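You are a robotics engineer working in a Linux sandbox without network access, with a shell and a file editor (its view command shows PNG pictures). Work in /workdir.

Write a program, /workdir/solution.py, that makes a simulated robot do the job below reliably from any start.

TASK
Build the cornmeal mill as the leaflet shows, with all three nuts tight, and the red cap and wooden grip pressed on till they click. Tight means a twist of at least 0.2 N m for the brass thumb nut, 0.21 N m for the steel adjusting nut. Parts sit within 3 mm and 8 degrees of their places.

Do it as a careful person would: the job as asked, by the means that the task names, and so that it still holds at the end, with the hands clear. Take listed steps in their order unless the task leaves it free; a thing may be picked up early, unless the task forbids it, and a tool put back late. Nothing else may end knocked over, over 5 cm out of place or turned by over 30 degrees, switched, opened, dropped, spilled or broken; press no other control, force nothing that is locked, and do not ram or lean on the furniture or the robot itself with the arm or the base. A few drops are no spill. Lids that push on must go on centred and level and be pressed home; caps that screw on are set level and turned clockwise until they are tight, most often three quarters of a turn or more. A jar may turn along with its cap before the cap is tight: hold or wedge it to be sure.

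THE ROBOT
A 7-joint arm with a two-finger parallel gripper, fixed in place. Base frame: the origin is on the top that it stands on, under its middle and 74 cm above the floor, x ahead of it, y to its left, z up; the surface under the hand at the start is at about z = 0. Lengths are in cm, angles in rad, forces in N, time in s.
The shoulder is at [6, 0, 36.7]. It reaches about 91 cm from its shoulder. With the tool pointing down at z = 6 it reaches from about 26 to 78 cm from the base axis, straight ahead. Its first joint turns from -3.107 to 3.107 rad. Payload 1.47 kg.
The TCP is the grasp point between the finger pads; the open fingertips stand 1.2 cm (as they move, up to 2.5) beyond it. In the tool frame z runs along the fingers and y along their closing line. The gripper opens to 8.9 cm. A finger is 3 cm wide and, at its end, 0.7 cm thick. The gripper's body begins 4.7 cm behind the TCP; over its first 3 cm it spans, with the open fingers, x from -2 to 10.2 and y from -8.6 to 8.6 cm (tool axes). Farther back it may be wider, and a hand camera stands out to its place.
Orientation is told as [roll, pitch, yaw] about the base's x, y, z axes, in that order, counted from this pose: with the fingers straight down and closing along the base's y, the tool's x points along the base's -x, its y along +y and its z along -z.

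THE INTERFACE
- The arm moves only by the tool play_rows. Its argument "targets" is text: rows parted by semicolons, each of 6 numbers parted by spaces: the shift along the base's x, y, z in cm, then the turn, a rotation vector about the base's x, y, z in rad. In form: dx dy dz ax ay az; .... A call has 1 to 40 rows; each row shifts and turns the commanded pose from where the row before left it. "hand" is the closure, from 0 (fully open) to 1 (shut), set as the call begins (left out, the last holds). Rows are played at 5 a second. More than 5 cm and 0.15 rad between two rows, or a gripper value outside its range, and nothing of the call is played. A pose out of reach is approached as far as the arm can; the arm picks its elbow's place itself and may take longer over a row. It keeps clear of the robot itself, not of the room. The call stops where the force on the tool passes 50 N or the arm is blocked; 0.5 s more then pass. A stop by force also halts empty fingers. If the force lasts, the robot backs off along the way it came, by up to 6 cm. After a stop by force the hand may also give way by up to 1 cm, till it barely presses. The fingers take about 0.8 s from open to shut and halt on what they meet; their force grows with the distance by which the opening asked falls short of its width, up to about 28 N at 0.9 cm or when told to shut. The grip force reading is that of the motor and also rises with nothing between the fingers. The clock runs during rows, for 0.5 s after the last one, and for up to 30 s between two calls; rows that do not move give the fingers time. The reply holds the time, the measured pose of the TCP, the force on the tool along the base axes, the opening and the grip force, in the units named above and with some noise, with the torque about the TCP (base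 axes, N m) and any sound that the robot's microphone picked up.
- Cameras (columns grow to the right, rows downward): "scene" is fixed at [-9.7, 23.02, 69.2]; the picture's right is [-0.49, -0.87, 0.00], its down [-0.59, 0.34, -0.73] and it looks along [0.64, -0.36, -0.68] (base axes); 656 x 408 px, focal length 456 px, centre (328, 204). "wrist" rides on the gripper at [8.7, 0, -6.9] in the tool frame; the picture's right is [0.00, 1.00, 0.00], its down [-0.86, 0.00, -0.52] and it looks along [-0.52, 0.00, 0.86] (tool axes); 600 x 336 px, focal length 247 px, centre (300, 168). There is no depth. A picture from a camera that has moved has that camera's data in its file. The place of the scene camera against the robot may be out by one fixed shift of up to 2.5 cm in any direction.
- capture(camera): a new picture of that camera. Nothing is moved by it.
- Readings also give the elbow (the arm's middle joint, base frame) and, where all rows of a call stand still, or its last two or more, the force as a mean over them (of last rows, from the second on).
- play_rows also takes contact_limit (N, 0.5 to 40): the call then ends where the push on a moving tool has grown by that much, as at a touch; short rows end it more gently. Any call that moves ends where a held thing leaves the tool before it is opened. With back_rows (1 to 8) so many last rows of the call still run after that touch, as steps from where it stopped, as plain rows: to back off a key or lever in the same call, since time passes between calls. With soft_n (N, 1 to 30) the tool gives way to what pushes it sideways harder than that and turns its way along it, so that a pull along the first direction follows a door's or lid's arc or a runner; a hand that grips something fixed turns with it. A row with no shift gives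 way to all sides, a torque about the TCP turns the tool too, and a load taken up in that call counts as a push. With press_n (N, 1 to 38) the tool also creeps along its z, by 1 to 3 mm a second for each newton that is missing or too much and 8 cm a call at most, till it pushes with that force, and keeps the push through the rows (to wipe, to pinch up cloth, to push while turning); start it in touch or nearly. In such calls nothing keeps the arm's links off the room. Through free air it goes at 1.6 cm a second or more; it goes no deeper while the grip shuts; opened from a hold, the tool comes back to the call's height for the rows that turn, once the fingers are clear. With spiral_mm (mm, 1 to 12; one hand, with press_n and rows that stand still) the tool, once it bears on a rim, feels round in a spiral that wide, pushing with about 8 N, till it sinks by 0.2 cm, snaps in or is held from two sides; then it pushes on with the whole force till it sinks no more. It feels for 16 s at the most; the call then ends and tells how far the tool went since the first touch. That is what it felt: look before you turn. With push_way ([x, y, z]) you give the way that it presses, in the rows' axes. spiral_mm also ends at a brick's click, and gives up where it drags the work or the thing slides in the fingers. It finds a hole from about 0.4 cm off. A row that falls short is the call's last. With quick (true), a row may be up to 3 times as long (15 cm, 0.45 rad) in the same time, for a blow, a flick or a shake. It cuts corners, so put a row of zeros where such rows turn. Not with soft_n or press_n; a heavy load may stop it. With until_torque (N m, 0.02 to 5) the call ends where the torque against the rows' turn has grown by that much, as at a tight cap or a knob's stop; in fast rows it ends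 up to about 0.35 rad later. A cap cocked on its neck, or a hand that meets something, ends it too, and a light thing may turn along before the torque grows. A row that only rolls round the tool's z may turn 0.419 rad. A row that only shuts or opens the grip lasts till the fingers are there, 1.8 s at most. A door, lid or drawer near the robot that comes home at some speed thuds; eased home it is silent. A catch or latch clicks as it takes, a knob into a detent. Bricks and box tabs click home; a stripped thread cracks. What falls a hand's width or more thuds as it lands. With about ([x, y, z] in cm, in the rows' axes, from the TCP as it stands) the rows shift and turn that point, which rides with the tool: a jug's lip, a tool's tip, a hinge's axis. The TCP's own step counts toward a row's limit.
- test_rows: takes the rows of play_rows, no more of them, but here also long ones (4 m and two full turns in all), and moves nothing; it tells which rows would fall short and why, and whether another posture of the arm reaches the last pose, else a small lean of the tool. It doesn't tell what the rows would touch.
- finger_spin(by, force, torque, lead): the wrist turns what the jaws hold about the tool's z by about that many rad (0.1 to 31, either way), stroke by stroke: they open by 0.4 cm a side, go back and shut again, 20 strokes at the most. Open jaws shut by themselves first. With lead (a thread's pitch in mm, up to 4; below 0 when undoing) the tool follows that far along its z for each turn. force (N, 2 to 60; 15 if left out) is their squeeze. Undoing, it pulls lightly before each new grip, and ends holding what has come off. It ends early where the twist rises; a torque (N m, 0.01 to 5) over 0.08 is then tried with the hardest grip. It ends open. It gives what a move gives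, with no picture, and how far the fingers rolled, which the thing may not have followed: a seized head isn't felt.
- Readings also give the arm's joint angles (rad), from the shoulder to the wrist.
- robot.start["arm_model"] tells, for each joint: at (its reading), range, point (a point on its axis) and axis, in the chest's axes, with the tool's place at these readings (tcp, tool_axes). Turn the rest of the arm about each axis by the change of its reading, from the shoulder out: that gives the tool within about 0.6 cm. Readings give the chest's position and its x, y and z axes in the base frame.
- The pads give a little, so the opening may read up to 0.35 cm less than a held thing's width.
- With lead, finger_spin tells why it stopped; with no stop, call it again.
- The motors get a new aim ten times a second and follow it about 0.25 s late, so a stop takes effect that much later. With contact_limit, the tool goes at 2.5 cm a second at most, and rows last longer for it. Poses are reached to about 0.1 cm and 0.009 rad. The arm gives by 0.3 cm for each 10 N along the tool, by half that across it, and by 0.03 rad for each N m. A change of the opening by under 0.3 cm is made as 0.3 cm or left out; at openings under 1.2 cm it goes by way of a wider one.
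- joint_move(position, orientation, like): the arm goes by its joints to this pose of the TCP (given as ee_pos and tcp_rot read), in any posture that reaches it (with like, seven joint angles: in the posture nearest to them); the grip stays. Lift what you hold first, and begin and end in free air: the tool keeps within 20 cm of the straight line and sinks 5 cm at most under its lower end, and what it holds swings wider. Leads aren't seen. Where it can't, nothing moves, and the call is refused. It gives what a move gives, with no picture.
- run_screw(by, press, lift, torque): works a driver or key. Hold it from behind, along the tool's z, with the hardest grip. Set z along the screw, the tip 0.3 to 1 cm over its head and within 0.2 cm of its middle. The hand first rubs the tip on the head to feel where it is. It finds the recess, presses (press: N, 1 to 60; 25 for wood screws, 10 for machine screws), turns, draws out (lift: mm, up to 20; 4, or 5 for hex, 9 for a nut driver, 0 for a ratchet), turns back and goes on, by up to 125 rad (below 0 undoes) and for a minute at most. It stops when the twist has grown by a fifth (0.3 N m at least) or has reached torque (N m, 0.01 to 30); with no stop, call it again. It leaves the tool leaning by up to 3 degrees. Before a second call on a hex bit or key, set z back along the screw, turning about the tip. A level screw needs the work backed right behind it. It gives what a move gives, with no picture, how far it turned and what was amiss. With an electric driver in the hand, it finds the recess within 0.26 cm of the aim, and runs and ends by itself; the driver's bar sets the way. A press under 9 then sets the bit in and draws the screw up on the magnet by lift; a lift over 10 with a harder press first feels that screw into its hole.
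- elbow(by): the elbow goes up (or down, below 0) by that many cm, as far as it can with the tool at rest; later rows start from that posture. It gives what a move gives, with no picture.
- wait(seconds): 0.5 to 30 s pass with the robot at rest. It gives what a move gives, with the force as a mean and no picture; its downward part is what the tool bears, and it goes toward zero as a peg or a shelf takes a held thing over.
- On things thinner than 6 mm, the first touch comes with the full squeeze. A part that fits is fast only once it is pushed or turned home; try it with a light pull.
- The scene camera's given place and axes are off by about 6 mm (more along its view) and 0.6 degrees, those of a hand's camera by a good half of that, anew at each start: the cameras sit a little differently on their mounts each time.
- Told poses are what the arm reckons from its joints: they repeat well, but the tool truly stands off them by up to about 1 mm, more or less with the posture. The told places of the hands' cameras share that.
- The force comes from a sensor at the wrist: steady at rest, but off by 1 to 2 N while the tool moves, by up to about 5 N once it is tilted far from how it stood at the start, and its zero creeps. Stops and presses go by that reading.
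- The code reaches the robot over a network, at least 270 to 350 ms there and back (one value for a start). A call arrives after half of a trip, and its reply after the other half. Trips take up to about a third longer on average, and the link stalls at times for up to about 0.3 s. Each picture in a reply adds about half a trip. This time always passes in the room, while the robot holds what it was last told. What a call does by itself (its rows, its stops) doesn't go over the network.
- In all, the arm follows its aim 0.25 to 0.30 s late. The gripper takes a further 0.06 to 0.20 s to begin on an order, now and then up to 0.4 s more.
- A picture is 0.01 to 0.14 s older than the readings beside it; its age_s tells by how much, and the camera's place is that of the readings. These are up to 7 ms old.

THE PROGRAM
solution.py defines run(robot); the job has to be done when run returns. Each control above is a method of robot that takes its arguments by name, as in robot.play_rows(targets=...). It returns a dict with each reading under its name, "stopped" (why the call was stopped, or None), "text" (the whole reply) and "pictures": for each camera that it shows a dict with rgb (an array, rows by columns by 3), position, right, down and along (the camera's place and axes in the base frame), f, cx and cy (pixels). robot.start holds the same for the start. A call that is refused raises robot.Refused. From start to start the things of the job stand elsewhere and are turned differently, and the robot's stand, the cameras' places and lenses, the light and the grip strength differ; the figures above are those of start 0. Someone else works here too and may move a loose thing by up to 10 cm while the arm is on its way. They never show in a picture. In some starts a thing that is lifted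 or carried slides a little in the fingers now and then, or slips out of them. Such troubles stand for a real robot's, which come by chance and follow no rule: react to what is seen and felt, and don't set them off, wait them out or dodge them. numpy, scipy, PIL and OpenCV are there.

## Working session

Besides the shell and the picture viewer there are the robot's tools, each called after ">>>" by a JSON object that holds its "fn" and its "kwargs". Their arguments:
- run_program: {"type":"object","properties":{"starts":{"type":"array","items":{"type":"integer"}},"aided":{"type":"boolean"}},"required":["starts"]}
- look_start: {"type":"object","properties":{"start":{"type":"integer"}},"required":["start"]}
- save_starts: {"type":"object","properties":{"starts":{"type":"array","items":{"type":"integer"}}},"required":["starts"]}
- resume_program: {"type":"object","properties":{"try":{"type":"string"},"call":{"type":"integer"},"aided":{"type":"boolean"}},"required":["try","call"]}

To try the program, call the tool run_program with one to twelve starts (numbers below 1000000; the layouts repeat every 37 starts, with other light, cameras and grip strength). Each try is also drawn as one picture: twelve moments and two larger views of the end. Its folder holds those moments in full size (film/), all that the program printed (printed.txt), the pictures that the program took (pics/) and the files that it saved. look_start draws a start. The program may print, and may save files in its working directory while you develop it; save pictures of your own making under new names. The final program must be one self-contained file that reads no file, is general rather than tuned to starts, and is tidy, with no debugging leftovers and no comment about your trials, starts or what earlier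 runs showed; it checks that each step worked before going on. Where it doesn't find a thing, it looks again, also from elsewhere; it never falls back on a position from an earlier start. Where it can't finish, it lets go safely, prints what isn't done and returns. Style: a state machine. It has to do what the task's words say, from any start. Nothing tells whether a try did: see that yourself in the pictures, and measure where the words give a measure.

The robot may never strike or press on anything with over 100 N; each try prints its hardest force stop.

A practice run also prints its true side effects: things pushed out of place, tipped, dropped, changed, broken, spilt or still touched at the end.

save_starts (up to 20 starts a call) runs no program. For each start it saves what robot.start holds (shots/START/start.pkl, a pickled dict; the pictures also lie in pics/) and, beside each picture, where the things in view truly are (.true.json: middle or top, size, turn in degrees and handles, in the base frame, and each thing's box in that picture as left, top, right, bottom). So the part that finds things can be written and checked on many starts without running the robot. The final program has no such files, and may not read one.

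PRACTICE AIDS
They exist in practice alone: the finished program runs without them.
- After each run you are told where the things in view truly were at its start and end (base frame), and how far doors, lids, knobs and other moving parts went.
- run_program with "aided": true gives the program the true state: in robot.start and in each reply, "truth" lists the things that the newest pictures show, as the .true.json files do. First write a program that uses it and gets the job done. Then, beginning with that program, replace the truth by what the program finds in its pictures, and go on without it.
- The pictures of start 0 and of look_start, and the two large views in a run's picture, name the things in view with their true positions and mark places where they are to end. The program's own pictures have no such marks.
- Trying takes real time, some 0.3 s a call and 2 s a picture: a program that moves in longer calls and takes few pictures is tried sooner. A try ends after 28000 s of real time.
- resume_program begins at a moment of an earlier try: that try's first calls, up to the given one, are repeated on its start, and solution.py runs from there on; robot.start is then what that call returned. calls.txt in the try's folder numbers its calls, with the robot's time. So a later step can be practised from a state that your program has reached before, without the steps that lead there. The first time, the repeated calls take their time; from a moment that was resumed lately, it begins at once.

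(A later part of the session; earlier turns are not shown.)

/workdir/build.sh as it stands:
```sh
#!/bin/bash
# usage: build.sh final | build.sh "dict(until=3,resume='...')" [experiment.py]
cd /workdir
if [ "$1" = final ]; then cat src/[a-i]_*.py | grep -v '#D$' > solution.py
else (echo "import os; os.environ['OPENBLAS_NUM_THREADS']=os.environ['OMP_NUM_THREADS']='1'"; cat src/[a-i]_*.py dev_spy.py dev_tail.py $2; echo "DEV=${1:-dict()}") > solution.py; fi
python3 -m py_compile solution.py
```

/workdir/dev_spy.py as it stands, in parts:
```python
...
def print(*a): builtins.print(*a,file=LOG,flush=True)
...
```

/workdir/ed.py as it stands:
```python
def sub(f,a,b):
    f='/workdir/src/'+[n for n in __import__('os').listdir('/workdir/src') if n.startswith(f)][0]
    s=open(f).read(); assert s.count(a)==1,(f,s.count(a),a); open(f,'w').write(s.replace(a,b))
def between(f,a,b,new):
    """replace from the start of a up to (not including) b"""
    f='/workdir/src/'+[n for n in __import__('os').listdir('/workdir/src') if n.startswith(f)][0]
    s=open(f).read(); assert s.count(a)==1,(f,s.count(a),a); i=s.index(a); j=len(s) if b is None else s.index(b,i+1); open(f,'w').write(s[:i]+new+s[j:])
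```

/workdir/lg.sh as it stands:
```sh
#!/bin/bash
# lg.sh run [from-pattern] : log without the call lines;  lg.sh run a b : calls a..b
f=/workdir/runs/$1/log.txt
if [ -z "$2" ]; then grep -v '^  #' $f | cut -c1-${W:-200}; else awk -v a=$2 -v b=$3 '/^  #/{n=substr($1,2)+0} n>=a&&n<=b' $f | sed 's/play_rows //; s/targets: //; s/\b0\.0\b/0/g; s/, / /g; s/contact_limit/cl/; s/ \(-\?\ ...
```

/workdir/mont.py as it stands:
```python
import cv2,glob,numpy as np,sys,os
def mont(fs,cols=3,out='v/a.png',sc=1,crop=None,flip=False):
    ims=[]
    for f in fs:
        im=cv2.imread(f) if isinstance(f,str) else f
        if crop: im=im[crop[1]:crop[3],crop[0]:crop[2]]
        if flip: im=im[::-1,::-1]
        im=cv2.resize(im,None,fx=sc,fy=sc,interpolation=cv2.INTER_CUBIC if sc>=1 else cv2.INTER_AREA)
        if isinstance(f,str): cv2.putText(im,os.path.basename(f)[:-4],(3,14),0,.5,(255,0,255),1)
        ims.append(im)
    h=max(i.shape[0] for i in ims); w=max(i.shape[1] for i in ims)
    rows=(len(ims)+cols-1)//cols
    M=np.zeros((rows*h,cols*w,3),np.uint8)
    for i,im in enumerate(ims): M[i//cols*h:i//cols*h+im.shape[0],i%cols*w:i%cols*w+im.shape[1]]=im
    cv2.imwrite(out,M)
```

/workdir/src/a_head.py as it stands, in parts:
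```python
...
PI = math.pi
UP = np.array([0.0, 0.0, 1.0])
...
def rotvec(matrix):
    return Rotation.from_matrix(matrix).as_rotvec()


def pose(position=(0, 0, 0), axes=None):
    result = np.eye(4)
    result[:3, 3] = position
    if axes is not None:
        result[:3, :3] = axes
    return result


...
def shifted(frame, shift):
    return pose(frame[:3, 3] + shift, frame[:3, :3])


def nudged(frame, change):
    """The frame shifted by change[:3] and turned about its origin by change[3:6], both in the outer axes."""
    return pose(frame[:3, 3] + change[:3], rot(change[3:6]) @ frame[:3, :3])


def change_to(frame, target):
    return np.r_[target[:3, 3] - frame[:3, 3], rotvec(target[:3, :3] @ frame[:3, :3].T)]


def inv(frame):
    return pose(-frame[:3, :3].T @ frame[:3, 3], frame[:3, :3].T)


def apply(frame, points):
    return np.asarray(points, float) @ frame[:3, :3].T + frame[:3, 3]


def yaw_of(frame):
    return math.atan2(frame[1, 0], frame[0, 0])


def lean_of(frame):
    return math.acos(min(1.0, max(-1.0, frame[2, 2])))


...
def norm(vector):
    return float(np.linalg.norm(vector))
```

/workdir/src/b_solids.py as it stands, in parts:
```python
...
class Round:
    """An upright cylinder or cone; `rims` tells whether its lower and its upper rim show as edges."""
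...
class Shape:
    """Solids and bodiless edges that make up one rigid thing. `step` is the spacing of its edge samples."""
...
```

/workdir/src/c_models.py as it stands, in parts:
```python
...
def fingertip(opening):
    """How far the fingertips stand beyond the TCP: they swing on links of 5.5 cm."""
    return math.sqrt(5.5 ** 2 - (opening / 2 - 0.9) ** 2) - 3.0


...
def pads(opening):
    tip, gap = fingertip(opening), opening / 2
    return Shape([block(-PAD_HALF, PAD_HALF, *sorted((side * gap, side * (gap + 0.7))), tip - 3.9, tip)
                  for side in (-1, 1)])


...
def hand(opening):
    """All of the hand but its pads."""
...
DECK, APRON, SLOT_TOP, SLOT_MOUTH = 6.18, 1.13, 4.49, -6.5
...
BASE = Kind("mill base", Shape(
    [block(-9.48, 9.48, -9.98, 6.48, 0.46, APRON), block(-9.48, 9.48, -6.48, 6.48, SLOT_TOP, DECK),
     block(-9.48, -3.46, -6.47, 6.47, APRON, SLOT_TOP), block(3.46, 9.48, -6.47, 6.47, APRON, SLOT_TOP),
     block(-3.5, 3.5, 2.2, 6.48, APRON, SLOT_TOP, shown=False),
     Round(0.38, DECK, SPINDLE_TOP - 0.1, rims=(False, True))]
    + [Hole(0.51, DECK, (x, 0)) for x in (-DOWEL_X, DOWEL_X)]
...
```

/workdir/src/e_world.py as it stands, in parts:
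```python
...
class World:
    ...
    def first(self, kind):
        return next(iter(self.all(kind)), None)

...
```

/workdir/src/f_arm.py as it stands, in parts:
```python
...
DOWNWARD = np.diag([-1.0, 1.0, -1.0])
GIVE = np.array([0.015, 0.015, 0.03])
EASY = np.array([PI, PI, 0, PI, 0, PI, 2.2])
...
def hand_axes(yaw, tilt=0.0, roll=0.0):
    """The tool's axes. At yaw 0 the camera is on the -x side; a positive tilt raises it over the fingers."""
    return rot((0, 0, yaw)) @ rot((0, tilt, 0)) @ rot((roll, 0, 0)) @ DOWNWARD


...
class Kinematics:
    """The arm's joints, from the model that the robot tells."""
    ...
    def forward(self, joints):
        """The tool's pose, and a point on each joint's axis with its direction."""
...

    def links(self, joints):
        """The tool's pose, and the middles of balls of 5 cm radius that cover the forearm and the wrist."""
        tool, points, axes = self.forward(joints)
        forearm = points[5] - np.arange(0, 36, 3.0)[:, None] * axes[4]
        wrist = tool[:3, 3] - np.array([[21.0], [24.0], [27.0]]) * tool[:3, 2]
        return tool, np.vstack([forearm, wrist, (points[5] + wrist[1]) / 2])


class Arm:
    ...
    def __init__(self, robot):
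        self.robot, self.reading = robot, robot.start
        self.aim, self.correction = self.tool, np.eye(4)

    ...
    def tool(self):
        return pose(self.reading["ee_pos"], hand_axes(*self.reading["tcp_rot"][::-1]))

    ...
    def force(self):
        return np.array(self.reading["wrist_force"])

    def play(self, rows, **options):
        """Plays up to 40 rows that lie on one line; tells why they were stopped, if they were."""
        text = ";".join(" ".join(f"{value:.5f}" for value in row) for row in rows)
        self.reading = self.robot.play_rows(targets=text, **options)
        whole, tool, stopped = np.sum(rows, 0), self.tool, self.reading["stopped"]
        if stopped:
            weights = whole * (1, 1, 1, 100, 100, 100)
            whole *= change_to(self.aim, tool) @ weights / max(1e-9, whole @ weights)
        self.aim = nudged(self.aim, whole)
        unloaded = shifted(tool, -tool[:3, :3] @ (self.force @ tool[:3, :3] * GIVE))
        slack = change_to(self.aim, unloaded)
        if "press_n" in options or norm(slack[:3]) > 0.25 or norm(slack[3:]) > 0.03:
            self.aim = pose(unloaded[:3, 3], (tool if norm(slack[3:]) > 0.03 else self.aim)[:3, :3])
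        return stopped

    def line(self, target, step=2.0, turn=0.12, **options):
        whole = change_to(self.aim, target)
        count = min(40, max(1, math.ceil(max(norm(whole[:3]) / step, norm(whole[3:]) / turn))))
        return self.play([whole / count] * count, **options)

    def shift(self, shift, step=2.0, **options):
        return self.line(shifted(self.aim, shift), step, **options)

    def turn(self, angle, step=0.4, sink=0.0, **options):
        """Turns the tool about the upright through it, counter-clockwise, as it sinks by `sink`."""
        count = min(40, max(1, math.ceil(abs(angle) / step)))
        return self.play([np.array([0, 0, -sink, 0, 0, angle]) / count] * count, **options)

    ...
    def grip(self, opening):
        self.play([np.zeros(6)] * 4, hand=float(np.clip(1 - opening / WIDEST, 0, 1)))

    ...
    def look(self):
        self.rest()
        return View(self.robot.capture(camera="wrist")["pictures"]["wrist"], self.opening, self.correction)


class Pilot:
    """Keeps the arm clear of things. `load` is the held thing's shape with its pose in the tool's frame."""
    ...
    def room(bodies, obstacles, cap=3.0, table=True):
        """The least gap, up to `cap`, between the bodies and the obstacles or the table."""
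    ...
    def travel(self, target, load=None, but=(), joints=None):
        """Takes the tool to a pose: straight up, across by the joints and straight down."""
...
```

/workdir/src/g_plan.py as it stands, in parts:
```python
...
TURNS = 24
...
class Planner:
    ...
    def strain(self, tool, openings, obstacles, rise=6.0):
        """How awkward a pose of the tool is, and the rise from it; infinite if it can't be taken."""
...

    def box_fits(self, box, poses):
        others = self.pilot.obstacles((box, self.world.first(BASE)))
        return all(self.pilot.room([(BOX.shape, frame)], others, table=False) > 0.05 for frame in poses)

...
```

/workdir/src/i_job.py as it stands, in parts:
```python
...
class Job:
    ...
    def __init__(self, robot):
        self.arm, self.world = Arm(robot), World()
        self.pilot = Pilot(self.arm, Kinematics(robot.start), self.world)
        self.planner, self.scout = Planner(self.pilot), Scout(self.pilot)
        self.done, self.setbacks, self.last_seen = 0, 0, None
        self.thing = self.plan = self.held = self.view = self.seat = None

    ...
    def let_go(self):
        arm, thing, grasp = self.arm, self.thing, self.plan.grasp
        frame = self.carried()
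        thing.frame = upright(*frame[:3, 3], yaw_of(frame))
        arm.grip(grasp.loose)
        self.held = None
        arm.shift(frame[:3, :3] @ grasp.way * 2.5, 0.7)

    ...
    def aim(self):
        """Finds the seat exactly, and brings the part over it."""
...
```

```bash
cd /workdir && W=330 ./lg.sh 018_start2 106 140 | grep '#'
```

```text
  #106 t186.9 {(4 [0 0 -1.318])} -> [47.27 24.35 10.33] [0.002 -.401 1.759] F [0.7 .3 -.7] M [-0.02 .09 .04] o 1.01 27.9    || dowel[46.9 25.9 7.9] y-154 t1 z6.4
  #107 t188.6 {(4 [0 0 -.2])} -> [47.3 24.34 10.21] [0 -.403 1.759] F [0.6 .4 -.3] M [-0.05 .09 .04] o 1.01 27.9    || dowel[46.9 25.9 7.8] y-154 t1 z6.2
  #108 t190.0 {(3 [0 0 -.1])} -> [47.27 24.36 10.11] [0 -.403 1.759] F [0.6 .3 -.5] M [-0.02 .07 .05] o 1.01 27.9    || dowel[46.9 25.9 7.7] y-154 t1 z6.1
  #109 t191.3 {(2 [0 0 -.1])} -> [47.29 24.32 10.03] [0 -.403 1.759] F [0.7 .1 .6] M [-0.04 .07 .04] o 1.01 27.7    || dowel[47.0 25.9 7.6] y-154 t1 z6.1
  #110 t192.7 {(3 [0 0 -.1])} -> [47.29 24.31 10.03] [0.002 -.403 1.759] F [0 -.1 2.7] M [-0.03 .09 .05] o 1.01 28.0    
  #111 t193.9 {(2 [0 0 -.1])} -> [47.29 24.31 10.03] [0.002 -.405 1.759] F [-0.9 -.6 5.0] M [-0.01 .14 .06] o 1.01 27.7    
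  #112 t195.3 {(3 [0 0 -.1])} -> [47.31 24.32 10.0] [0.002 -.407 1.759] F [-1.3 -.6 6.5] M [-0.01 .15 .06] o 1.01 27.0    || dowel[47.0 25.9 7.5] y-154 t1 z6.0
  #113 t196.6 {(2 [0 0 -.1])} -> [47.38 24.34 9.89] [0 -.407 1.761] F [-1.5 -.2 6.5] M [-0.01 .1 .04] o 1.01 28.1    || dowel[47.0 26.0 7.4] y-154 t1 z5.9
  #114 t198.0 {(3 [0 0 -.1])} -> [47.38 24.34 9.89] [0 -.407 1.761] F [-1.4 -.2 6.4] M [0.01 .11 .04] o 1.01 28.1    
  #115 t200.2 {(7 [-0.089 -.076 -.328])} -> [47.37 24.35 9.79] [-0.002 -.408 1.761] F [-2.8 -1.2 12.1] M [0.07 .17 .06] o 1.01 28.0    
  #116 t201.6 {(3 [0 0 -.1])} -> [47.37 24.34 9.79] [-0.004 -.412 1.763] F [-2.6 -.4 13.6] M [0.11 .17 .07] o 1.01 27.9    
  #117 t204.1 {(4 [0 0 0]) hand: .7865168539325843} -> [47.37 24.33 9.78] [-0.004 -.412 1.763] F [0.2 .6 -.2] M [-0.07 .03 .02] o 1.87 0    
  #118 t205.9 wait {seconds: 1} -> [47.37 24.33 9.78] [-0.004 -.412 1.763] F [0.2 .6 -.3] M [-0.07 .04 .02] o 1.87 0    
  #119 t206.9 {(1 [0 0 .7])} -> [47.23 24.29 9.79] [0.004 -.407 1.76] F [0.4 .3 -.2] M [-0.03 .06 .02] o 1.87 .1    
  #120 t209.0 {(4 [0 0 0]) hand: 1.0} -> [47.27 24.29 9.8] [0 -.407 1.761] F [1.4 .5 .1] M [-0.04 -.02 .02] o 1.01 27.7    || dowel[47.0 25.9 7.4] y-154 t2 z5.8
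  #121 t210.2 {(2 [0 0 -.12])} -> [47.28 24.3 9.8] [0.002 -.405 1.761] F [1.7 2.3 2.6] M [0.05 -.02 .01] o 1.01 28.1    
  #122 t211.4 {(2 [0 0 -.12])} -> [47.28 24.29 9.8] [0.002 -.405 1.759] F [0.9 1.8 4.5] M [0.06 .01 .01] o 1.01 28.0    
  #123 t212.7 {(2 [0 0 -.12])} -> [47.32 24.3 9.79] [0.003 -.408 1.761] F [-0.5 .9 8.7] M [0.12 .08 .03] o 1.01 27.8    || dowel[47.0 25.9 7.3] y-154 t2 z5.8
  #124 t213.9 {(2 [0 0 -.12])} -> [47.33 24.3 9.78] [0.002 -.408 1.761] F [-0.4 .1 10.5] M [0.11 .11 .05] o 1.01 28.0    
  #125 t215.1 {(2 [0 0 -.12])} -> [47.36 24.3 9.77] [0.002 -.408 1.761] F [-1.1 -.5 12.5] M [0.14 .13 .05] o 1.01 28.2    
  #126 t216.4 {(2 [0 0 -.12])} -> [47.37 24.3 9.74] [0.002 -.41 1.763] F [-1.7 -.7 14.3] M [0.13 .17 .06] o 1.01 27.6    
  #127 t217.6 {(2 [0 0 -.12])} -> [47.4 24.31 9.65] [0.002 -.41 1.763] F [-2.1 -1.2 15.4] M [0.17 .23 .09] o 1.01 28.0    || dowel[47.0 25.9 7.2] y-154 t2 z5.7
  #128 t218.9 {(2 [0 0 -.12])} -> [47.39 24.32 9.58] [0.003 -.41 1.763] F [-2.2 -1.3 15.7] M [0.16 .25 .1] o 1.01 28.2    
  #129 t220.2 {(2 [0 0 -.12])} -> [47.4 24.32 9.54] [0.003 -.412 1.763] F [-3.6 -2.1 19.3] M [0.2 .28 .12] o 1.01 28.3    || dowel[47.0 25.9 7.1] y-154 t2 z5.6
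  #130 t221.2 {(1 [0 0 .3])} -> [47.39 24.33 9.54] [0.003 -.41 1.763] F [-1.1 -.8 12.8] M [0.17 .22 .1] o 1.01 27.6    
  #131 t223.4 {(4 [0 0 0]) hand: .7865168539325843} -> [47.39 24.32 9.54] [0.002 -.412 1.761] F [0.4 .3 .3] M [-0.06 .05 .03] o 1.87 .1    
  #132 t224.8 {(2 [0 0 3.0])} -> [47.25 24.24 11.98] [0.002 -.398 1.761] F [0.5 .5 -.3] M [-0.05 .08 .03] o 1.87 0    
  #133 t226.1 wait {seconds: .5} -> [47.27 24.24 11.97] [0.002 -.4 1.761] F [0.6 .5 -.2] M [-0.05 .08 .03] o 1.87 .1    
  #134 capture
```

```bash
cd /workdir && python3 - <<'E'
exec(open('/workdir/ed.py').read())
between('f','        self.aim = nudged(self.aim, whole)','        return stopped','''        self.aim = nudged(self.aim, whole)
        slack = change_to(self.aim, tool)
        if "now the measured one" in self.reading["text"] or norm(slack[:3]) > 2.5 or norm(slack[3:]) > 0.1:
            self.aim = tool
        elif "press_n" in options:
            self.aim = shifted(tool, -GIVE * self.force)
''')
sub('f','GIVE = np.array([0.015, 0.015, 0.03])','GIVE = np.array([0.015, 0.015, 0.035])')
E
cat > x2.py <<'E'
def experiment(job):
    arm=job.arm; seat=job.seat; F0=arm.force
    def at(h): return shifted(seat,(h-seat[2,3])*UP)@inv(job.held)
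    arm.line(at(6.2),.3)
    def push(zmin):
        for k in range(16):
            F=arm.force-F0
            if F[2]>32 or arm.tool[2,3]<zmin: break
            arm.shift(np.r_[F[:2]*.02,-.2],.07)
        arm.shift((arm.tool[2,3]-arm.aim[2,3])*UP,.3)
    z0=at(5.25)[2,3]; push(z0)
    arm.grip(1.9); arm.shift(.7*UP); arm.grip(0)
    push(z0-.1)
    arm.grip(1.9); arm.shift(3*UP); arm.look()
E
./build.sh "dict(resume='/workdir/runs/017_start2/st_104.pkl')" x2.py
```

```text
(no output)
```

>>> {"fn": "resume_program", "kwargs": {"try": "017_start2", "call": 104, "aided": true}}

```text
start 2: the program ran to its end; ended at 243 s after 38 calls; force stops 1, the hardest at 50 N; side effects: none; picture: runs/019_start2/film.png
truly, at the start (base frame, cm): cornmeal mill base middle [48.4, 28.0, 10.3], turned 101.0 degrees; meal scoop box middle [30.8, 21.6, 1.8], turned 0.0 degrees; steel dowel middle [16.0, 40.5, 2.2], turned 0.0 degrees; steel dowel middle [21.0, 40.5, 2.2], turned 0.0 degrees; lower grinding burr middle [16.5, 32.5, 1.3], turned 0.0 degrees; bronze bearing middle [24.0, 32.5, 0.9], turned 0.0 degrees; upper grinding burr middle [31.2, 38.0, 4.7], turned 0.0 degrees; green burr housing middle [74.5, 39.0, 3.3], turned 0.0 degrees; cream hopper middle [82.2, 28.5, 2.5], turned 0.0 degrees; green crank middle [73.2, 2.2, 1.8], turned 152.0 degrees; black spacer middle [16.0, 18.0, 0.9], turned 0.0 degrees; brass thumb nut middle [16.0, 25.0, 1.3], turned 0.0 degrees; brass thumb nut middle [23.0, 25.0, 1.3], turned 0.0 degrees; steel adjusting nut middle [23.0, 18.0, 1.1], turned 0.0 degrees; red spindle cap middle [68.0, 21.5, 1.3], turned 0.0 degrees; wooden crank grip middle [69.0, 29.0, 2.8], turned 0.0 degrees
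truly, at the end (base frame, cm): cornmeal mill base middle [48.4, 28.0, 10.3], turned 101.0 degrees; meal scoop box middle [50.1, 28.2, 2.6], turned 101.0 degrees; steel dowel middle [16.0, 40.5, 2.2], turned 0.0 degrees; steel dowel middle [46.9, 25.9, 7.1], turned -156.0 degrees; lower grinding burr middle [16.5, 32.5, 1.3], turned 0.0 degrees; bronze bearing middle [24.0, 32.5, 0.9], turned 0.0 degrees; upper grinding burr middle [31.2, 38.0, 4.7], turned 0.0 degrees; green burr housing middle [74.5, 39.0, 3.3], turned 0.0 degrees; cream hopper middle [82.2, 28.5, 2.5], turned 0.0 degrees; green crank middle [73.2, 2.2, 1.8], turned 152.0 degrees; brass thumb nut middle [16.0, 25.0, 1.3], turned 0.0 degrees; brass thumb nut middle [23.0, 25.0, 1.3], turned 0.0 degrees; red spindle cap middle [68.0, 21.5, 1.3], turned 0.0 degrees; wooden crank grip middle [69.0, 29.0, 2.8], turned 0.0 degrees; speckled enamel tray middle [24.0, 29.0, 0.8], turned 0.0 degrees; mill leaflet middle [50.0, 54.7, 13.3], turned 0.0 degrees
```

```bash
cd /workdir && W=330 ./lg.sh 019_start2 106 150 | grep '#' | cut -d' ' -f3,5-
```

```text
#106 {(6 [0 0 -1.518])} -> [47.29 24.35 10.2] [0 -.403 1.759] F [0.4 .6 -.3] M [-0.08 .05 .03] o 1.01 27.8    || dowel[47.0 25.9 7.8] y-154 t1 z6.3
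#107 {(3 [-0.008 .008 -.2])} -> [47.32 24.35 10.02] [0 -.403 1.759] F [0.5 .5 .8] M [-0.08 .05 .02] o 1.01 27.9    || dowel[47.0 25.9 7.6] y-154 t1 z6.1
#108 {(3 [-0.006 .006 -.2])} -> [47.32 24.34 10.02] [0.002 -.405 1.759] F [-0.8 -.3 4.8] M [-0.03 .11 .05] o 1.01 27.3    
#109 {(3 [-0.032 -.01 -.2])} -> [47.36 24.38 9.93] [-0.002 -.405 1.759] F [-0.4 -.8 6.4] M [0.02 .12 .05] o 1.01 27.2    || dowel[47.0 26.0 7.5] y-154 t1 z5.9
#110 {(3 [-0.024 -.02 -.2])} -> [47.37 24.35 9.82] [-0.003 -.407 1.761] F [-0.8 -.5 8.6] M [0.06 .14 .05] o 1.01 28.0    || dowel[47.0 26.0 7.4] y-154 t1 z5.8
#111 {(3 [-0.032 -.014 -.2])} -> [47.37 24.35 9.82] [-0.002 -.408 1.761] F [-2.5 -1.4 12.3] M [0.09 .19 .06] o 1.01 27.7    
#112 {(4 [-0.066 -.032 -.2])} -> [47.36 24.34 9.78] [-0.005 -.412 1.763] F [-1.9 -1.5 15.2] M [0.15 .18 .07] o 1.01 28.1    || dowel[47.0 26.0 7.3] y-154 t1 z5.8
#113 {(3 [-0.054 -.034 -.2])} -> [47.33 24.34 9.57] [-0.009 -.412 1.764] F [-0.9 -.5 15.0] M [0.17 .12 .05] o 1.01 27.8    || dowel[47.0 26.0 7.2] y-154 t1 z5.7
#114 {(3 [-0.034 -.014 -.2])} -> [47.34 24.34 9.56] [-0.009 -.414 1.764] F [-2.3 -1.4 18.9] M [0.21 .18 .06] o 1.01 28.0    
#115 {(4 [-0.062 -.032 -.2])} -> [47.35 24.38 9.45] [-0.01 -.415 1.768] F [-1.6 -.5 19.7] M [0.24 .21 .07] o 1.01 28.0    || dowel[47.0 26.0 7.2] y-154 t0 z5.6
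#116 {(3 [-0.048 -.014 -.2])} -> [47.31 24.39 9.28] [-0.012 -.415 1.766] F [-1.5 -1.2 20.9] M [0.23 .14 .05] o 1.01 27.9    || dowel[47.0 26.0 7.1] y-154 t0 z5.6
#117 {(3 [-0.046 -.028 -.2])} -> [47.3 24.41 9.13] [-0.012 -.414 1.766] F [-0.8 .2 21.8] M [0.14 .2 .01] o 1.01 27.9    || dowel[47.0 26.0 7.1] y-154 t1 z5.6
#118 {(4 [0 0 1.145])} -> [47.2 24.38 9.14] [-0.012 -.407 1.761] F [7.0 4.5 -2.4] M [0.1 -.12 -.06] o 1.01 27.8    || dowel[46.9 25.9 7.1] y-154 t1 z5.6
#119 {(4 [0 0 0]) hand: .7865168539325843} -> [47.2 24.38 9.16] [-0.012 -.407 1.761] F [0.5 .4 .3] M [-0.01 .09 .04] o 1.87 .1    || dowel[46.9 25.9 7.1] y-155 t1 z5.6
#120 {(1 [0 0 .7])} -> [46.82 24.19 9.77] [0.003 -.398 1.759] F [0.6 .2 0] M [-0.05 .04 .01] o 1.87 .5    
#121 {(4 [0 0 0]) hand: 1.0} -> [47.01 24.2 9.85] [-0.003 -.398 1.759] F [3.5 1.3 -.3] M [-0.01 -.01 -.01] o 1.04 28.4    || dowel[46.8 25.9 7.2] y-155 t7 z5.6
#122 {(3 [0.054 .022 -.2])} -> [47.03 24.19 9.84] [-0.002 -.4 1.761] F [0.4 0 5.1] M [0.04 .06 .02] o 1.04 28.0    || dowel[46.8 25.9 7.2] y-154 t7 z5.6
#123 {(3 [-0.008 -.004 -.2])} -> [47.15 24.23 9.81] [-0.005 -.401 1.761] F [1.1 -.8 7.8] M [0.06 .07 .04] o 1.01 27.6    || dowel[46.9 25.9 7.1] y-154 t4 z5.6
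#124 {(3 [0.006 -.02 -.2])} -> [47.2 24.24 9.79] [-0.007 -.403 1.763] F [0.8 -.1 9.9] M [0.09 .09 .04] o 1.01 28.1    || dowel[46.9 25.9 7.1] y-154 t3 z5.6
#125 {(3 [0 -.006 -.2])} -> [47.26 24.22 9.76] [-0.007 -.405 1.763] F [-0.6 -1.8 14.2] M [0.14 .13 .06] o 1.01 27.5    || dowel[46.9 25.9 7.1] y-154 t2 z5.6
#126 {(3 [-0.028 -.04 -.2])} -> [47.31 24.27 9.73] [-0.009 -.408 1.765] F [-0.3 -.7 16.3] M [0.19 .12 .04] o 1.01 28.1    || dowel[47.0 25.9 7.1] y-154 t0 z5.6
#127 {(3 [-0.022 -.018 -.2])} -> [47.32 24.29 9.65] [-0.009 -.41 1.767] F [-1.2 -.7 19.3] M [0.27 .19 .06] o 1.01 27.9    
#128 {(3 [-0.04 -.018 -.2])} -> [47.32 24.31 9.45] [-0.011 -.412 1.768] F [-0.9 .1 19.5] M [0.28 .16 .04] o 1.01 28.1    
#129 {(3 [-0.034 -.002 -.2])} -> [47.32 24.32 9.27] [-0.012 -.412 1.77] F [-0.4 -.1 19.3] M [0.3 .17 .06] o 1.01 28.2    
#130 {(3 [-0.024 -.006 -.2])} -> [47.25 24.21 9.15] [-0.01 -.41 1.768] F [1.1 -.4 8.8] M [0.08 .07 .02] o 1.01 27.8  stopped in row 3: the force on the tool passed its limit at 50 N (the readings are from after the stop); the commanded pose is now the measured one stops so far: 1 the hardest at 50 N || dowel[46.9 25.9 7
#131 {(3 [0.006 -.012 -.2])} -> [47.26 24.22 9.15] [-0.007 -.41 1.768] F [-2.3 -3.0 5.5] M [-0.03 .19 .07] o 1.01 27.4   stops so far: 1 the hardest at 50 N 
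#132 {(4 [-0.062 -.064 -.2])} -> [47.26 24.21 9.14] [-0.01 -.412 1.77] F [-1.7 -3.2 8.6] M [0.03 .24 .11] o 1.01 28.6   stops so far: 1 the hardest at 50 N 
#133 {(4 [-0.05 -.068 -.2])} -> [47.27 24.22 9.14] [-0.01 -.412 1.772] F [-1.9 -2.3 12.0] M [0.13 .24 .13] o 1.01 28.0   stops so far: 1 the hardest at 50 N 
#134 {(4 [-0.054 -.05 -.2])} -> [47.28 24.22 9.14] [-0.012 -.414 1.773] F [-2.7 -1.3 16.9] M [-0.44 .41 .15] o 1.01 28.1   stops so far: 1 the hardest at 50 N || dowel[47.0 25.9 7.1] y-155 t1 z5.6
#135 {(4 [-0.07 -.03 -.2])} -> [47.3 24.23 9.14] [-0.011 -.414 1.771] F [-3.9 -2.1 19.9] M [0.14 .31 .16] o 1.01 28.5   stops so far: 1 the hardest at 50 N 
#136 {(4 [-0.094 -.046 -.2])} -> [47.3 24.24 9.14] [-0.014 -.412 1.772] F [-4.7 -2.4 24.8] M [-0.37 .48 -.08] o 1.01 28.1   stops so far: 1 the hardest at 50 N 
#137 {(4 [-0.11 -.052 -.2])} -> [47.3 24.24 9.15] [-0.014 -.413 1.772] F [-4.9 -1.4 28.7] M [-0.56 .56 -.01] o 1.01 28.1   stops so far: 1 the hardest at 50 N 
#138 {(5 [0 0 1.4])} -> [47.21 24.21 9.16] [-0.023 -.412 1.768] F [7.5 4.7 -.2] M [0.02 -.08 -.07] o 1.01 27.7   stops so far: 1 the hardest at 50 N || dowel[46.9 25.9 7.1] y-156 t2 z5.6
#139 {(4 [0 0 0]) hand: .7865168539325843} -> [47.21 24.22 9.18] [-0.023 -.412 1.768] F [0.7 .9 .7] M [-0.04 .08 .02] o 1.87 0   stops so far: 1 the hardest at 50 N 
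#140 {(2 [0 0 3.0])} -> [46.86 24.0 12.08] [-0.012 -.41 1.768] F [0.5 .3 -.2] M [-0.03 .08 .03] o 1.87 0   stops so far: 1 the hardest at 50 N 
#141 wait {seconds: .5} -> [46.87 24.02 12.06] [-0.012 -.412 1.77] F [0.5 .2 -.3] M [-0.01 .07 .03] o 1.87 0   stops so far: 1 the hardest at 50 N 
#142
```

```bash
cd /workdir && export OMP_NUM_THREADS=1 OPENBLAS_NUM_THREADS=1; cat > u1.py <<'E'
exec(open('vt.py').read())
obs=[(Shape([Round(.4,DECK,20.5)]+[Round(.3,DECK,8.4,at=(x,0)) for x in (-7.5,7.5)]+[Round(.5,DECK,7.7,at=(-1.8,0))]),np.eye(4))]
for tilt in (0,.08,.12,.16,.2,.25,-.1,-.15,-.2,-.25,-.3):
  for off in (.9,1.2):
    out=[]; k0=0 if tilt>=0 else 12
    for k in range(7):
        A=hand_axes((k0+k)*PI/12,tilt); o=math.copysign(off,tilt)
        out.append(round(min(Pilot.room([(pads(0),T),(hand(0),T)],obs) for h in (7.4,8.5,10,12,14,17,20) for T in [pose(np.array([1.8,0,h])-A@(o,0,fingertip(0)),A)]),2))
    print(tilt,off,out)
E
python3 u1.py
```

```text
0 0.9 [-0.85, -0.92, -1.1, -1.38, -1.75, -2.17, -2.64]
0 1.2 [-0.56, -0.63, -0.8, -1.08, -1.45, -1.88, -0.36]
0.08 0.9 [0.2, 0.13, -0.05, -0.33, -0.7, -1.13, -0.38]
0.08 1.2 [0.49, 0.43, 0.25, -0.04, -0.41, -0.31, -1.31]
0.12 0.9 [0.51, 0.53, 0.48, 0.19, -0.18, -0.3, -1.08]
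0.12 1.2 [0.34, 0.31, 0.45, 0.49, 0.11, -0.31, -0.79]
0.16 0.9 [0.36, 0.38, 0.39, 0.35, 0.34, -0.08, -0.56]
0.16 1.2 [0.19, 0.21, 0.32, 0.49, 0.51, 0.21, -0.26]
0.2 0.9 [0.23, 0.2, 0.34, 0.34, 0.46, 0.18, -0.17]
0.2 1.2 [0.06, 0.08, 0.17, 0.4, 0.51, 0.42, 0.1]
0.25 0.9 [0.09, 0.11, 0.19, 0.34, 0.46, 0.36, 0.03]
0.25 1.2 [-0.07, -0.05, 0.07, 0.38, 0.51, 0.48, 0.25]
-0.1 0.9 [-1.29, -1.3, -1.03, -0.71, -0.44, -0.87, -0.31]
-0.1 1.2 [-1.13, -1.26, -1.15, -0.81, -0.49, -0.57, -1.05]
-0.15 0.9 [-1.27, -1.26, -1.2, -0.82, -0.54, -0.35, -0.69]
-0.15 1.2 [-1.17, -1.22, -1.07, -0.82, -0.54, -0.33, -0.39]
-0.2 0.9 [-0.87, -0.92, -1.0, -0.82, -0.54, -0.36, -0.3]
-0.2 1.2 [-0.67, -0.72, -0.86, -0.81, -0.54, -0.36, -0.3]
-0.25 0.9 [-0.42, -0.45, -0.6, -0.7, -0.54, -0.36, -0.3]
-0.25 1.2 [-0.23, -0.18, -0.32, -0.53, -0.52, -0.36, -0.3]
-0.3 0.9 [0.06, 0.05, -0.09, -0.32, -0.49, -0.33, -0.3]
-0.3 1.2 [0.28, 0.25, 0.12, -0.17, -0.29, -0.36, -0.3]
```

```bash
cd /workdir && python3 - <<'E'
exec(open('/workdir/ed.py').read())
sub('g','''    def box_fits''','''    def presser(self, thing, top):
        """The handiest pose of the shut fingers on the point `top` of a thing, or None. They lean, and bear on it
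        near their edge, only where the hand has no room otherwise."""
        obstacles, heading = self.pilot.obstacles((thing,)), yaw_of(self.world.first(BASE).frame)
        least, chosen = math.inf, None
        for tilt, offset in ((0.0, 0.0), (0.12, 0.9), (0.12, 1.2), (0.18, 1.2), (0.25, 1.2), (-0.35, -1.2)):
            for turn in range(TURNS):
                if 2 * abs(tilt) < least:
                    axes = hand_axes(heading + 2 * PI * turn / TURNS, tilt)
                    tool = pose(top - axes @ (offset, 0, fingertip(0)), axes)
                    cost = 2 * abs(tilt) + self.strain(tool, (0.0,), obstacles, 3.0)
                    if cost < least:
                        least, chosen = cost, tool
        return chosen

    def box_fits''')
E
cat > x2.py <<'E'
def experiment(job):
    arm=job.arm; seat=job.seat; F0=arm.force
    def at(h): return shifted(seat,(h-seat[2,3])*UP)@inv(job.held)
    arm.line(at(6.3),.3); arm.line(at(4.8),.1,contact_limit=14)
    job.let_go()
    T=job.planner.presser(job.thing,seat[:3,3]+3*UP); print(rotvec(T[:3,:3]@DOWNWARD),lean_of(T@pose(axes=DOWNWARD)))
    job.pilot.travel(shifted(T,3*UP),but=(job.thing,)); arm.grip(0); arm.look()
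    arm.line(shifted(T,1.6*UP),.4,contact_limit=4); arm.line(T,.06,contact_limit=4); F0=arm.force
    for k in range(22):
        arm.shift(-.15*UP,.06)
        if arm.force[2]>38 or arm.tool[2,3]<T[2,3]-.6: break
    arm.shift(3*UP); arm.look()
E
./build.sh "dict(resume='/workdir/runs/017_start2/st_104.pkl')" x2.py
```

```text
(no output)
```

>>> {"fn": "resume_program", "kwargs": {"try": "017_start2", "call": 104, "aided": true}}

```text
start 2: the program ran to its end; ended at 238 s after 32 calls; force stops 0; side effects: none; picture: runs/020_start2/film.png
truly, at the start (base frame, cm): cornmeal mill base middle [48.4, 28.0, 10.3], turned 101.0 degrees; meal scoop box middle [30.8, 21.6, 1.8], turned 0.0 degrees; steel dowel middle [16.0, 40.5, 2.2], turned 0.0 degrees; steel dowel middle [21.0, 40.5, 2.2], turned 0.0 degrees; lower grinding burr middle [16.5, 32.5, 1.3], turned 0.0 degrees; bronze bearing middle [24.0, 32.5, 0.9], turned 0.0 degrees; upper grinding burr middle [31.2, 38.0, 4.7], turned 0.0 degrees; green burr housing middle [74.5, 39.0, 3.3], turned 0.0 degrees; cream hopper middle [82.2, 28.5, 2.5], turned 0.0 degrees; green crank middle [73.2, 2.2, 1.8], turned 152.0 degrees; black spacer middle [16.0, 18.0, 0.9], turned 0.0 degrees; brass thumb nut middle [16.0, 25.0, 1.3], turned 0.0 degrees; brass thumb nut middle [23.0, 25.0, 1.3], turned 0.0 degrees; steel adjusting nut middle [23.0, 18.0, 1.1], turned 0.0 degrees; red spindle cap middle [68.0, 21.5, 1.3], turned 0.0 degrees; wooden crank grip middle [69.0, 29.0, 2.8], turned 0.0 degrees
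truly, at the end (base frame, cm): cornmeal mill base middle [48.4, 28.0, 10.3], turned 101.0 degrees; meal scoop box middle [50.1, 28.2, 2.6], turned 101.0 degrees; steel dowel middle [47.1, 26.0, 7.0], turned -156.0 degrees; lower grinding burr middle [16.5, 32.5, 1.3], turned 0.0 degrees; green burr housing middle [74.5, 39.0, 3.3], turned 0.0 degrees; cream hopper middle [82.2, 28.5, 2.5], turned 0.0 degrees; green crank middle [73.2, 2.2, 1.8], turned 152.0 degrees; brass thumb nut middle [16.0, 25.0, 1.3], turned 0.0 degrees; brass thumb nut middle [23.0, 25.0, 1.3], turned 0.0 degrees; steel adjusting nut middle [23.0, 18.0, 1.1], turned 0.0 degrees; red spindle cap middle [68.0, 21.5, 1.3], turned 0.0 degrees; wooden crank grip middle [69.0, 29.0, 2.8], turned 0.0 degrees; speckled enamel tray middle [24.0, 29.0, 0.8], turned 0.0 degrees; mill leaflet middle [50.0, 54.7, 13.3], turned 0.0 degrees; pale yellow enamel tray middle [76.0, 29.0, 0.6], turned 0.0 degrees
```

```bash
cd /workdir && W=330 ./lg.sh 020_start2 106 150 | cut -d' ' -f3,5-
```

```text
#106 {(5 [0 0 -1.418])} -> [47.28 24.33 10.26] [0.002 -.403 1.759] F [0.3 .3 -.4] M [-0.04 .04 .02] o 1.01 27.8    || dowel[46.9 25.9 7.8] y-154 t1 z6.3
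#107 {(15 [0 0 -1.5]) cl: 14} -> [47.39 24.34 9.79] [-0.002 -.41 1.761] F [0.3 .5 .4] M [-0.02 .12 .04] o 1.01 27.6  stopped in row 14: the force on the tool changed by as much as was asked; the commanded pose now lies on the row's line as far along as the tool got  || dowel[47.0 25.9 7.4] y-154 t1 z5.8
#108 {(4 [0 0 0]) hand: .7865168539325843} -> [47.31 24.4 9.79] [0.005 -.404 1.759] F [0.8 .2 0] M [-0.03 .1 .05] o 1.87 .2    
#109 {(4 [-0.006 -.022 2.5])} -> [47.22 24.27 12.23] [0.005 -.403 1.758] F [0.3 .5 -.5] M [-0.04 .04 .02] o 1.87 0    
   -1.377] .12000000000000001
#110 {(5 [-0.118 -.01 14.933 .001 .003 0])} -> [47.16 24.23 27.21] [0.005 -.403 1.758] F [0.2 .5 -.5] M [-0.03 .04 .02] o 1.87 0    
#111 joint_move {like: [0.47 .07 .02 2.13 .14 .91 -1.35]} -> [47.22 24.76 27.23] [0.002 .117 -1.379] F [0.1 0 .1] M [0 .02 -.01] o 1.87 .1 [0.339 .073 .161 2.131 .127 .906 -1.34]   
#112 {(5 [0 .001 -14.203])} -> [47.2 24.61 12.98] [0 .119 -1.381] F [0.1 0 -.2] M [0 .02 .01] o 1.87 .1    
#113 {(4 [0 0 0]) hand: 1.0} -> [47.23 24.65 13.01] [0 .119 -1.381] F [0.1 0 -.1] M [0.01 .02 0] o 0 22.7    
#114 wait {seconds: .5} -> [47.23 24.65 13.01] [0 .119 -1.381] F [0.2 0 0] M [0.01 .03 0] o 0 22.8    
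#115
#116 {(4 [0 0 -1.4]) cl: 4} -> [47.24 24.69 11.63] [0 .119 -1.381] F [0.5 .3 0] M [-0.04 .07 .01] o 0 22.5    || nut[23.0 18.0 1.1] y0 t0 z0.4; tray[76.0 29.0 .6] y0 t0 z0.0
#117 {(27 [0 0 -1.6]) cl: 4} -> [47.24 24.67 11.21] [0 .119 -1.381] F [0.1 -.1 .6] M [0 .03 0] o 0 21.7  stopped in row 12: the force on the tool changed by as much as was asked; the commanded pose now lies on the row's line as far along as the tool got  
#118 {(3 [0 0 -.15])} -> [47.25 24.67 11.2] [0 .119 -1.381] F [-0.3 -.1 2.4] M [0 .06 .01] o 0 22.3    
#119 {(3 [0 0 -.15])} -> [47.36 24.69 11.14] [0.002 .121 -1.381] F [-0.3 -.5 5.5] M [0.01 .09 .01] o 0 21.9    
#120 {(3 [0 0 -.15])} -> [47.46 24.73 11.14] [0.005 .122 -1.38] F [0.5 -.3 6.7] M [0.03 .07 .01] o 0 22.3    
#121 {(3 [0 0 -.15])} -> [47.47 24.73 11.13] [0.007 .122 -1.381] F [0.7 -.6 8.3] M [0.06 .06 .01] o 0 21.9    
#122 {(3 [0 0 -.15])} -> [47.5 24.75 11.12] [0.007 .124 -1.381] F [-0.6 -1.5 12.6] M [0.08 .13 .04] o 0 22.3    
#123 {(3 [0 0 -.15])} -> [47.61 24.82 11.09] [0.011 .124 -1.38] F [-0.3 -1.2 13.4] M [0.11 .09 .03] o 0 22.1    
#124 {(3 [0 0 -.15])} -> [47.55 24.84 10.88] [0.009 .124 -1.38] F [0.3 -.7 11.8] M [0.08 .09 .01] o 0 21.7    
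#125 {(3 [0 0 -.15])} -> [47.56 24.84 10.88] [0.008 .126 -1.379] F [-2.0 -1.5 16.3] M [0.11 .15 .05] o 0 22.2    
#126 {(3 [0 0 -.15])} -> [47.56 24.84 10.87] [0.008 .126 -1.379] F [-2.9 -2.1 18.4] M [0.12 .18 .05] o 0 22.8    
#127 {(3 [0 0 -.15])} -> [47.56 24.84 10.87] [0.008 .127 -1.377] F [-4.8 -3.5 22.8] M [0.14 .25 .1] o 0 22.1    
#128 {(3 [0 0 -.15])} -> [47.57 24.84 10.87] [0.007 .127 -1.377] F [-5.7 -4.2 25.1] M [0.15 .27 .12] o 0 21.9    
#129 {(3 [0 0 -.15])} -> [47.57 24.85 10.86] [0.007 .129 -1.375] F [-7.5 -5.3 29.5] M [0.14 .35 .15] o 0 22.3    
#130 {(3 [0 0 -.15])} -> [47.57 24.86 10.86] [0.007 .129 -1.375] F [-8.5 -6.0 31.7] M [0.15 .36 .18] o 0 21.8    
#131 {(3 [0 0 -.15])} -> [47.58 24.87 10.85] [0.007 .129 -1.374] F [-10.3 -7.1 36.0] M [0.14 .41 .23] o 0 21.8    
#132 {(3 [0 0 -.15])} -> [47.57 24.9 10.85] [0.009 .131 -1.372] F [-10.0 -6.3 37.1] M [0.18 .39 .2] o 0 22.5    
#133 {(3 [0 0 -.15])} -> [47.57 24.92 10.84] [0.009 .131 -1.372] F [-11.0 -7.0 39.4] M [0.21 .43 .2] o 0 22.3    
#134 {(2 [0 0 3.0])} -> [47.21 24.71 11.79] [0 .119 -1.38] F [0.2 0 -.4] M [0 .04 0] o 0 22.5    
#135 wait {seconds: .5} -> [47.23 24.72 11.8] [0 .119 -1.38] F [0.3 0 -.4] M [0.01 .05 0] o 0 22.2    
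#136
```

```bash
cd /workdir && python3 - <<'E'
exec(open('/workdir/ed.py').read())
sub('f','GIVE = np.array([0.015, 0.015, 0.035])','TOOL_GIVE = np.diag([0.015, 0.015, 0.03])\nJOINT_GIVE = np.diag(0.01 / np.array([1500, 1500, 1000, 1000, 1000, 800, 800]))')
sub('f','''    def links(self''','''    def give(self, joints):
        """The matrix that tells how far a force moves the fingertips: a push from below also moves them outward."""
        tool, points, axes = self.forward(joints)
        levers = np.cross(axes, apply(tool, (0, 0, 2)) - points)
        return levers.T @ JOINT_GIVE @ levers + tool[:3, :3] @ TOOL_GIVE @ tool[:3, :3].T

    def links(self''')
sub('f','''        self.robot, self.reading = robot, robot.start
''','''        self.robot, self.reading, self.kinematics = robot, robot.start, Kinematics(robot.start)
''')
sub('f','shifted(tool, -GIVE * self.force)','shifted(tool, -self.kinematics.give(self.joints) @ self.force)')
sub('f','''    def turn(self''','''    def bear(self, place, force, **options):
        """Pushes straight down with a force on what the tool touches, keeping it on the upright line through `place`."""
        aim = np.r_[place[:2], self.tool[2, 3]] - force * self.kinematics.give(self.joints)[:, 2]
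        return self.line(pose(aim, self.aim[:3, :3]), 0.08, **options)

    def turn(self''')
sub('i','Pilot(self.arm, Kinematics(robot.start), self.world)','Pilot(self.arm, self.arm.kinematics, self.world)')
E
cat > x2.py <<'E'
def experiment(job):
    arm=job.arm; seat=job.seat; F0=arm.force
    def at(h): return shifted(seat,(h-seat[2,3])*UP)@inv(job.held)
    arm.line(at(6.3),.3); arm.line(at(4.8),.1,contact_limit=4); p=arm.aim[:3,3]
    for f in (8,12,15,15): arm.bear(p,f)
    job.let_go()
    T=job.planner.presser(job.thing,seat[:3,3]+3*UP)
    job.pilot.travel(shifted(T,3*UP),but=(job.thing,)); arm.grip(0)
    arm.line(shifted(T,1.6*UP),.4,contact_limit=4); arm.line(T,.06,contact_limit=4); p=T[:3,3]
    for f in (8,14,18,22,26,26,30,30,34,34,38,38,42,42):
        arm.bear(p,f)
    arm.bear(p,25)
    for k in range(8): arm.bear(p+[.15*math.cos(k*PI/2),.15*math.sin(k*PI/2),0],25)
    arm.bear(p,25); arm.bear(p,0)
    arm.shift(3*UP); arm.look()
E
./build.sh "dict(resume='/workdir/runs/017_start2/st_104.pkl')" x2.py
```

```text
(no output)
```

>>> {"fn": "resume_program", "kwargs": {"try": "017_start2", "call": 104, "aided": true}}

```text
start 2: the program ran to its end; ended at 264 s after 43 calls; force stops 1, the hardest at 52 N; side effects: none; picture: runs/021_start2/film.png
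truly, at the start (base frame, cm): cornmeal mill base middle [48.4, 28.0, 10.3], turned 101.0 degrees; meal scoop box middle [30.8, 21.6, 1.8], turned 0.0 degrees; steel dowel middle [16.0, 40.5, 2.2], turned 0.0 degrees; steel dowel middle [21.0, 40.5, 2.2], turned 0.0 degrees; lower grinding burr middle [16.5, 32.5, 1.3], turned 0.0 degrees; bronze bearing middle [24.0, 32.5, 0.9], turned 0.0 degrees; upper grinding burr middle [31.2, 38.0, 4.7], turned 0.0 degrees; green burr housing middle [74.5, 39.0, 3.3], turned 0.0 degrees; cream hopper middle [82.2, 28.5, 2.5], turned 0.0 degrees; green crank middle [73.2, 2.2, 1.8], turned 152.0 degrees; black spacer middle [16.0, 18.0, 0.9], turned 0.0 degrees; brass thumb nut middle [16.0, 25.0, 1.3], turned 0.0 degrees; brass thumb nut middle [23.0, 25.0, 1.3], turned 0.0 degrees; steel adjusting nut middle [23.0, 18.0, 1.1], turned 0.0 degrees; red spindle cap middle [68.0, 21.5, 1.3], turned 0.0 degrees; wooden crank grip middle [69.0, 29.0, 2.8], turned 0.0 degrees
truly, at the end (base frame, cm): cornmeal mill base middle [48.4, 28.0, 10.3], turned 101.0 degrees; meal scoop box middle [50.1, 28.2, 2.6], turned 101.0 degrees; lower grinding burr middle [16.5, 32.5, 1.3], turned 0.0 degrees; green burr housing middle [74.5, 39.0, 3.3], turned 0.0 degrees; cream hopper middle [82.2, 28.5, 2.5], turned 0.0 degrees; green crank middle [73.2, 2.2, 1.8], turned 152.0 degrees; brass thumb nut middle [16.0, 25.0, 1.3], turned 0.0 degrees; brass thumb nut middle [23.0, 25.0, 1.3], turned 0.0 degrees; steel adjusting nut middle [23.0, 18.0, 1.1], turned 0.0 degrees; red spindle cap middle [68.0, 21.5, 1.3], turned 0.0 degrees; wooden crank grip middle [69.0, 29.0, 2.8], turned 0.0 degrees; speckled enamel tray middle [24.0, 29.0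, 0.8], turned 0.0 degrees; mill leaflet middle [50.0, 54.7, 13.3], turned 0.0 degrees; pale yellow enamel tray middle [76.0, 29.0, 0.6], turned 0.0 degrees
```

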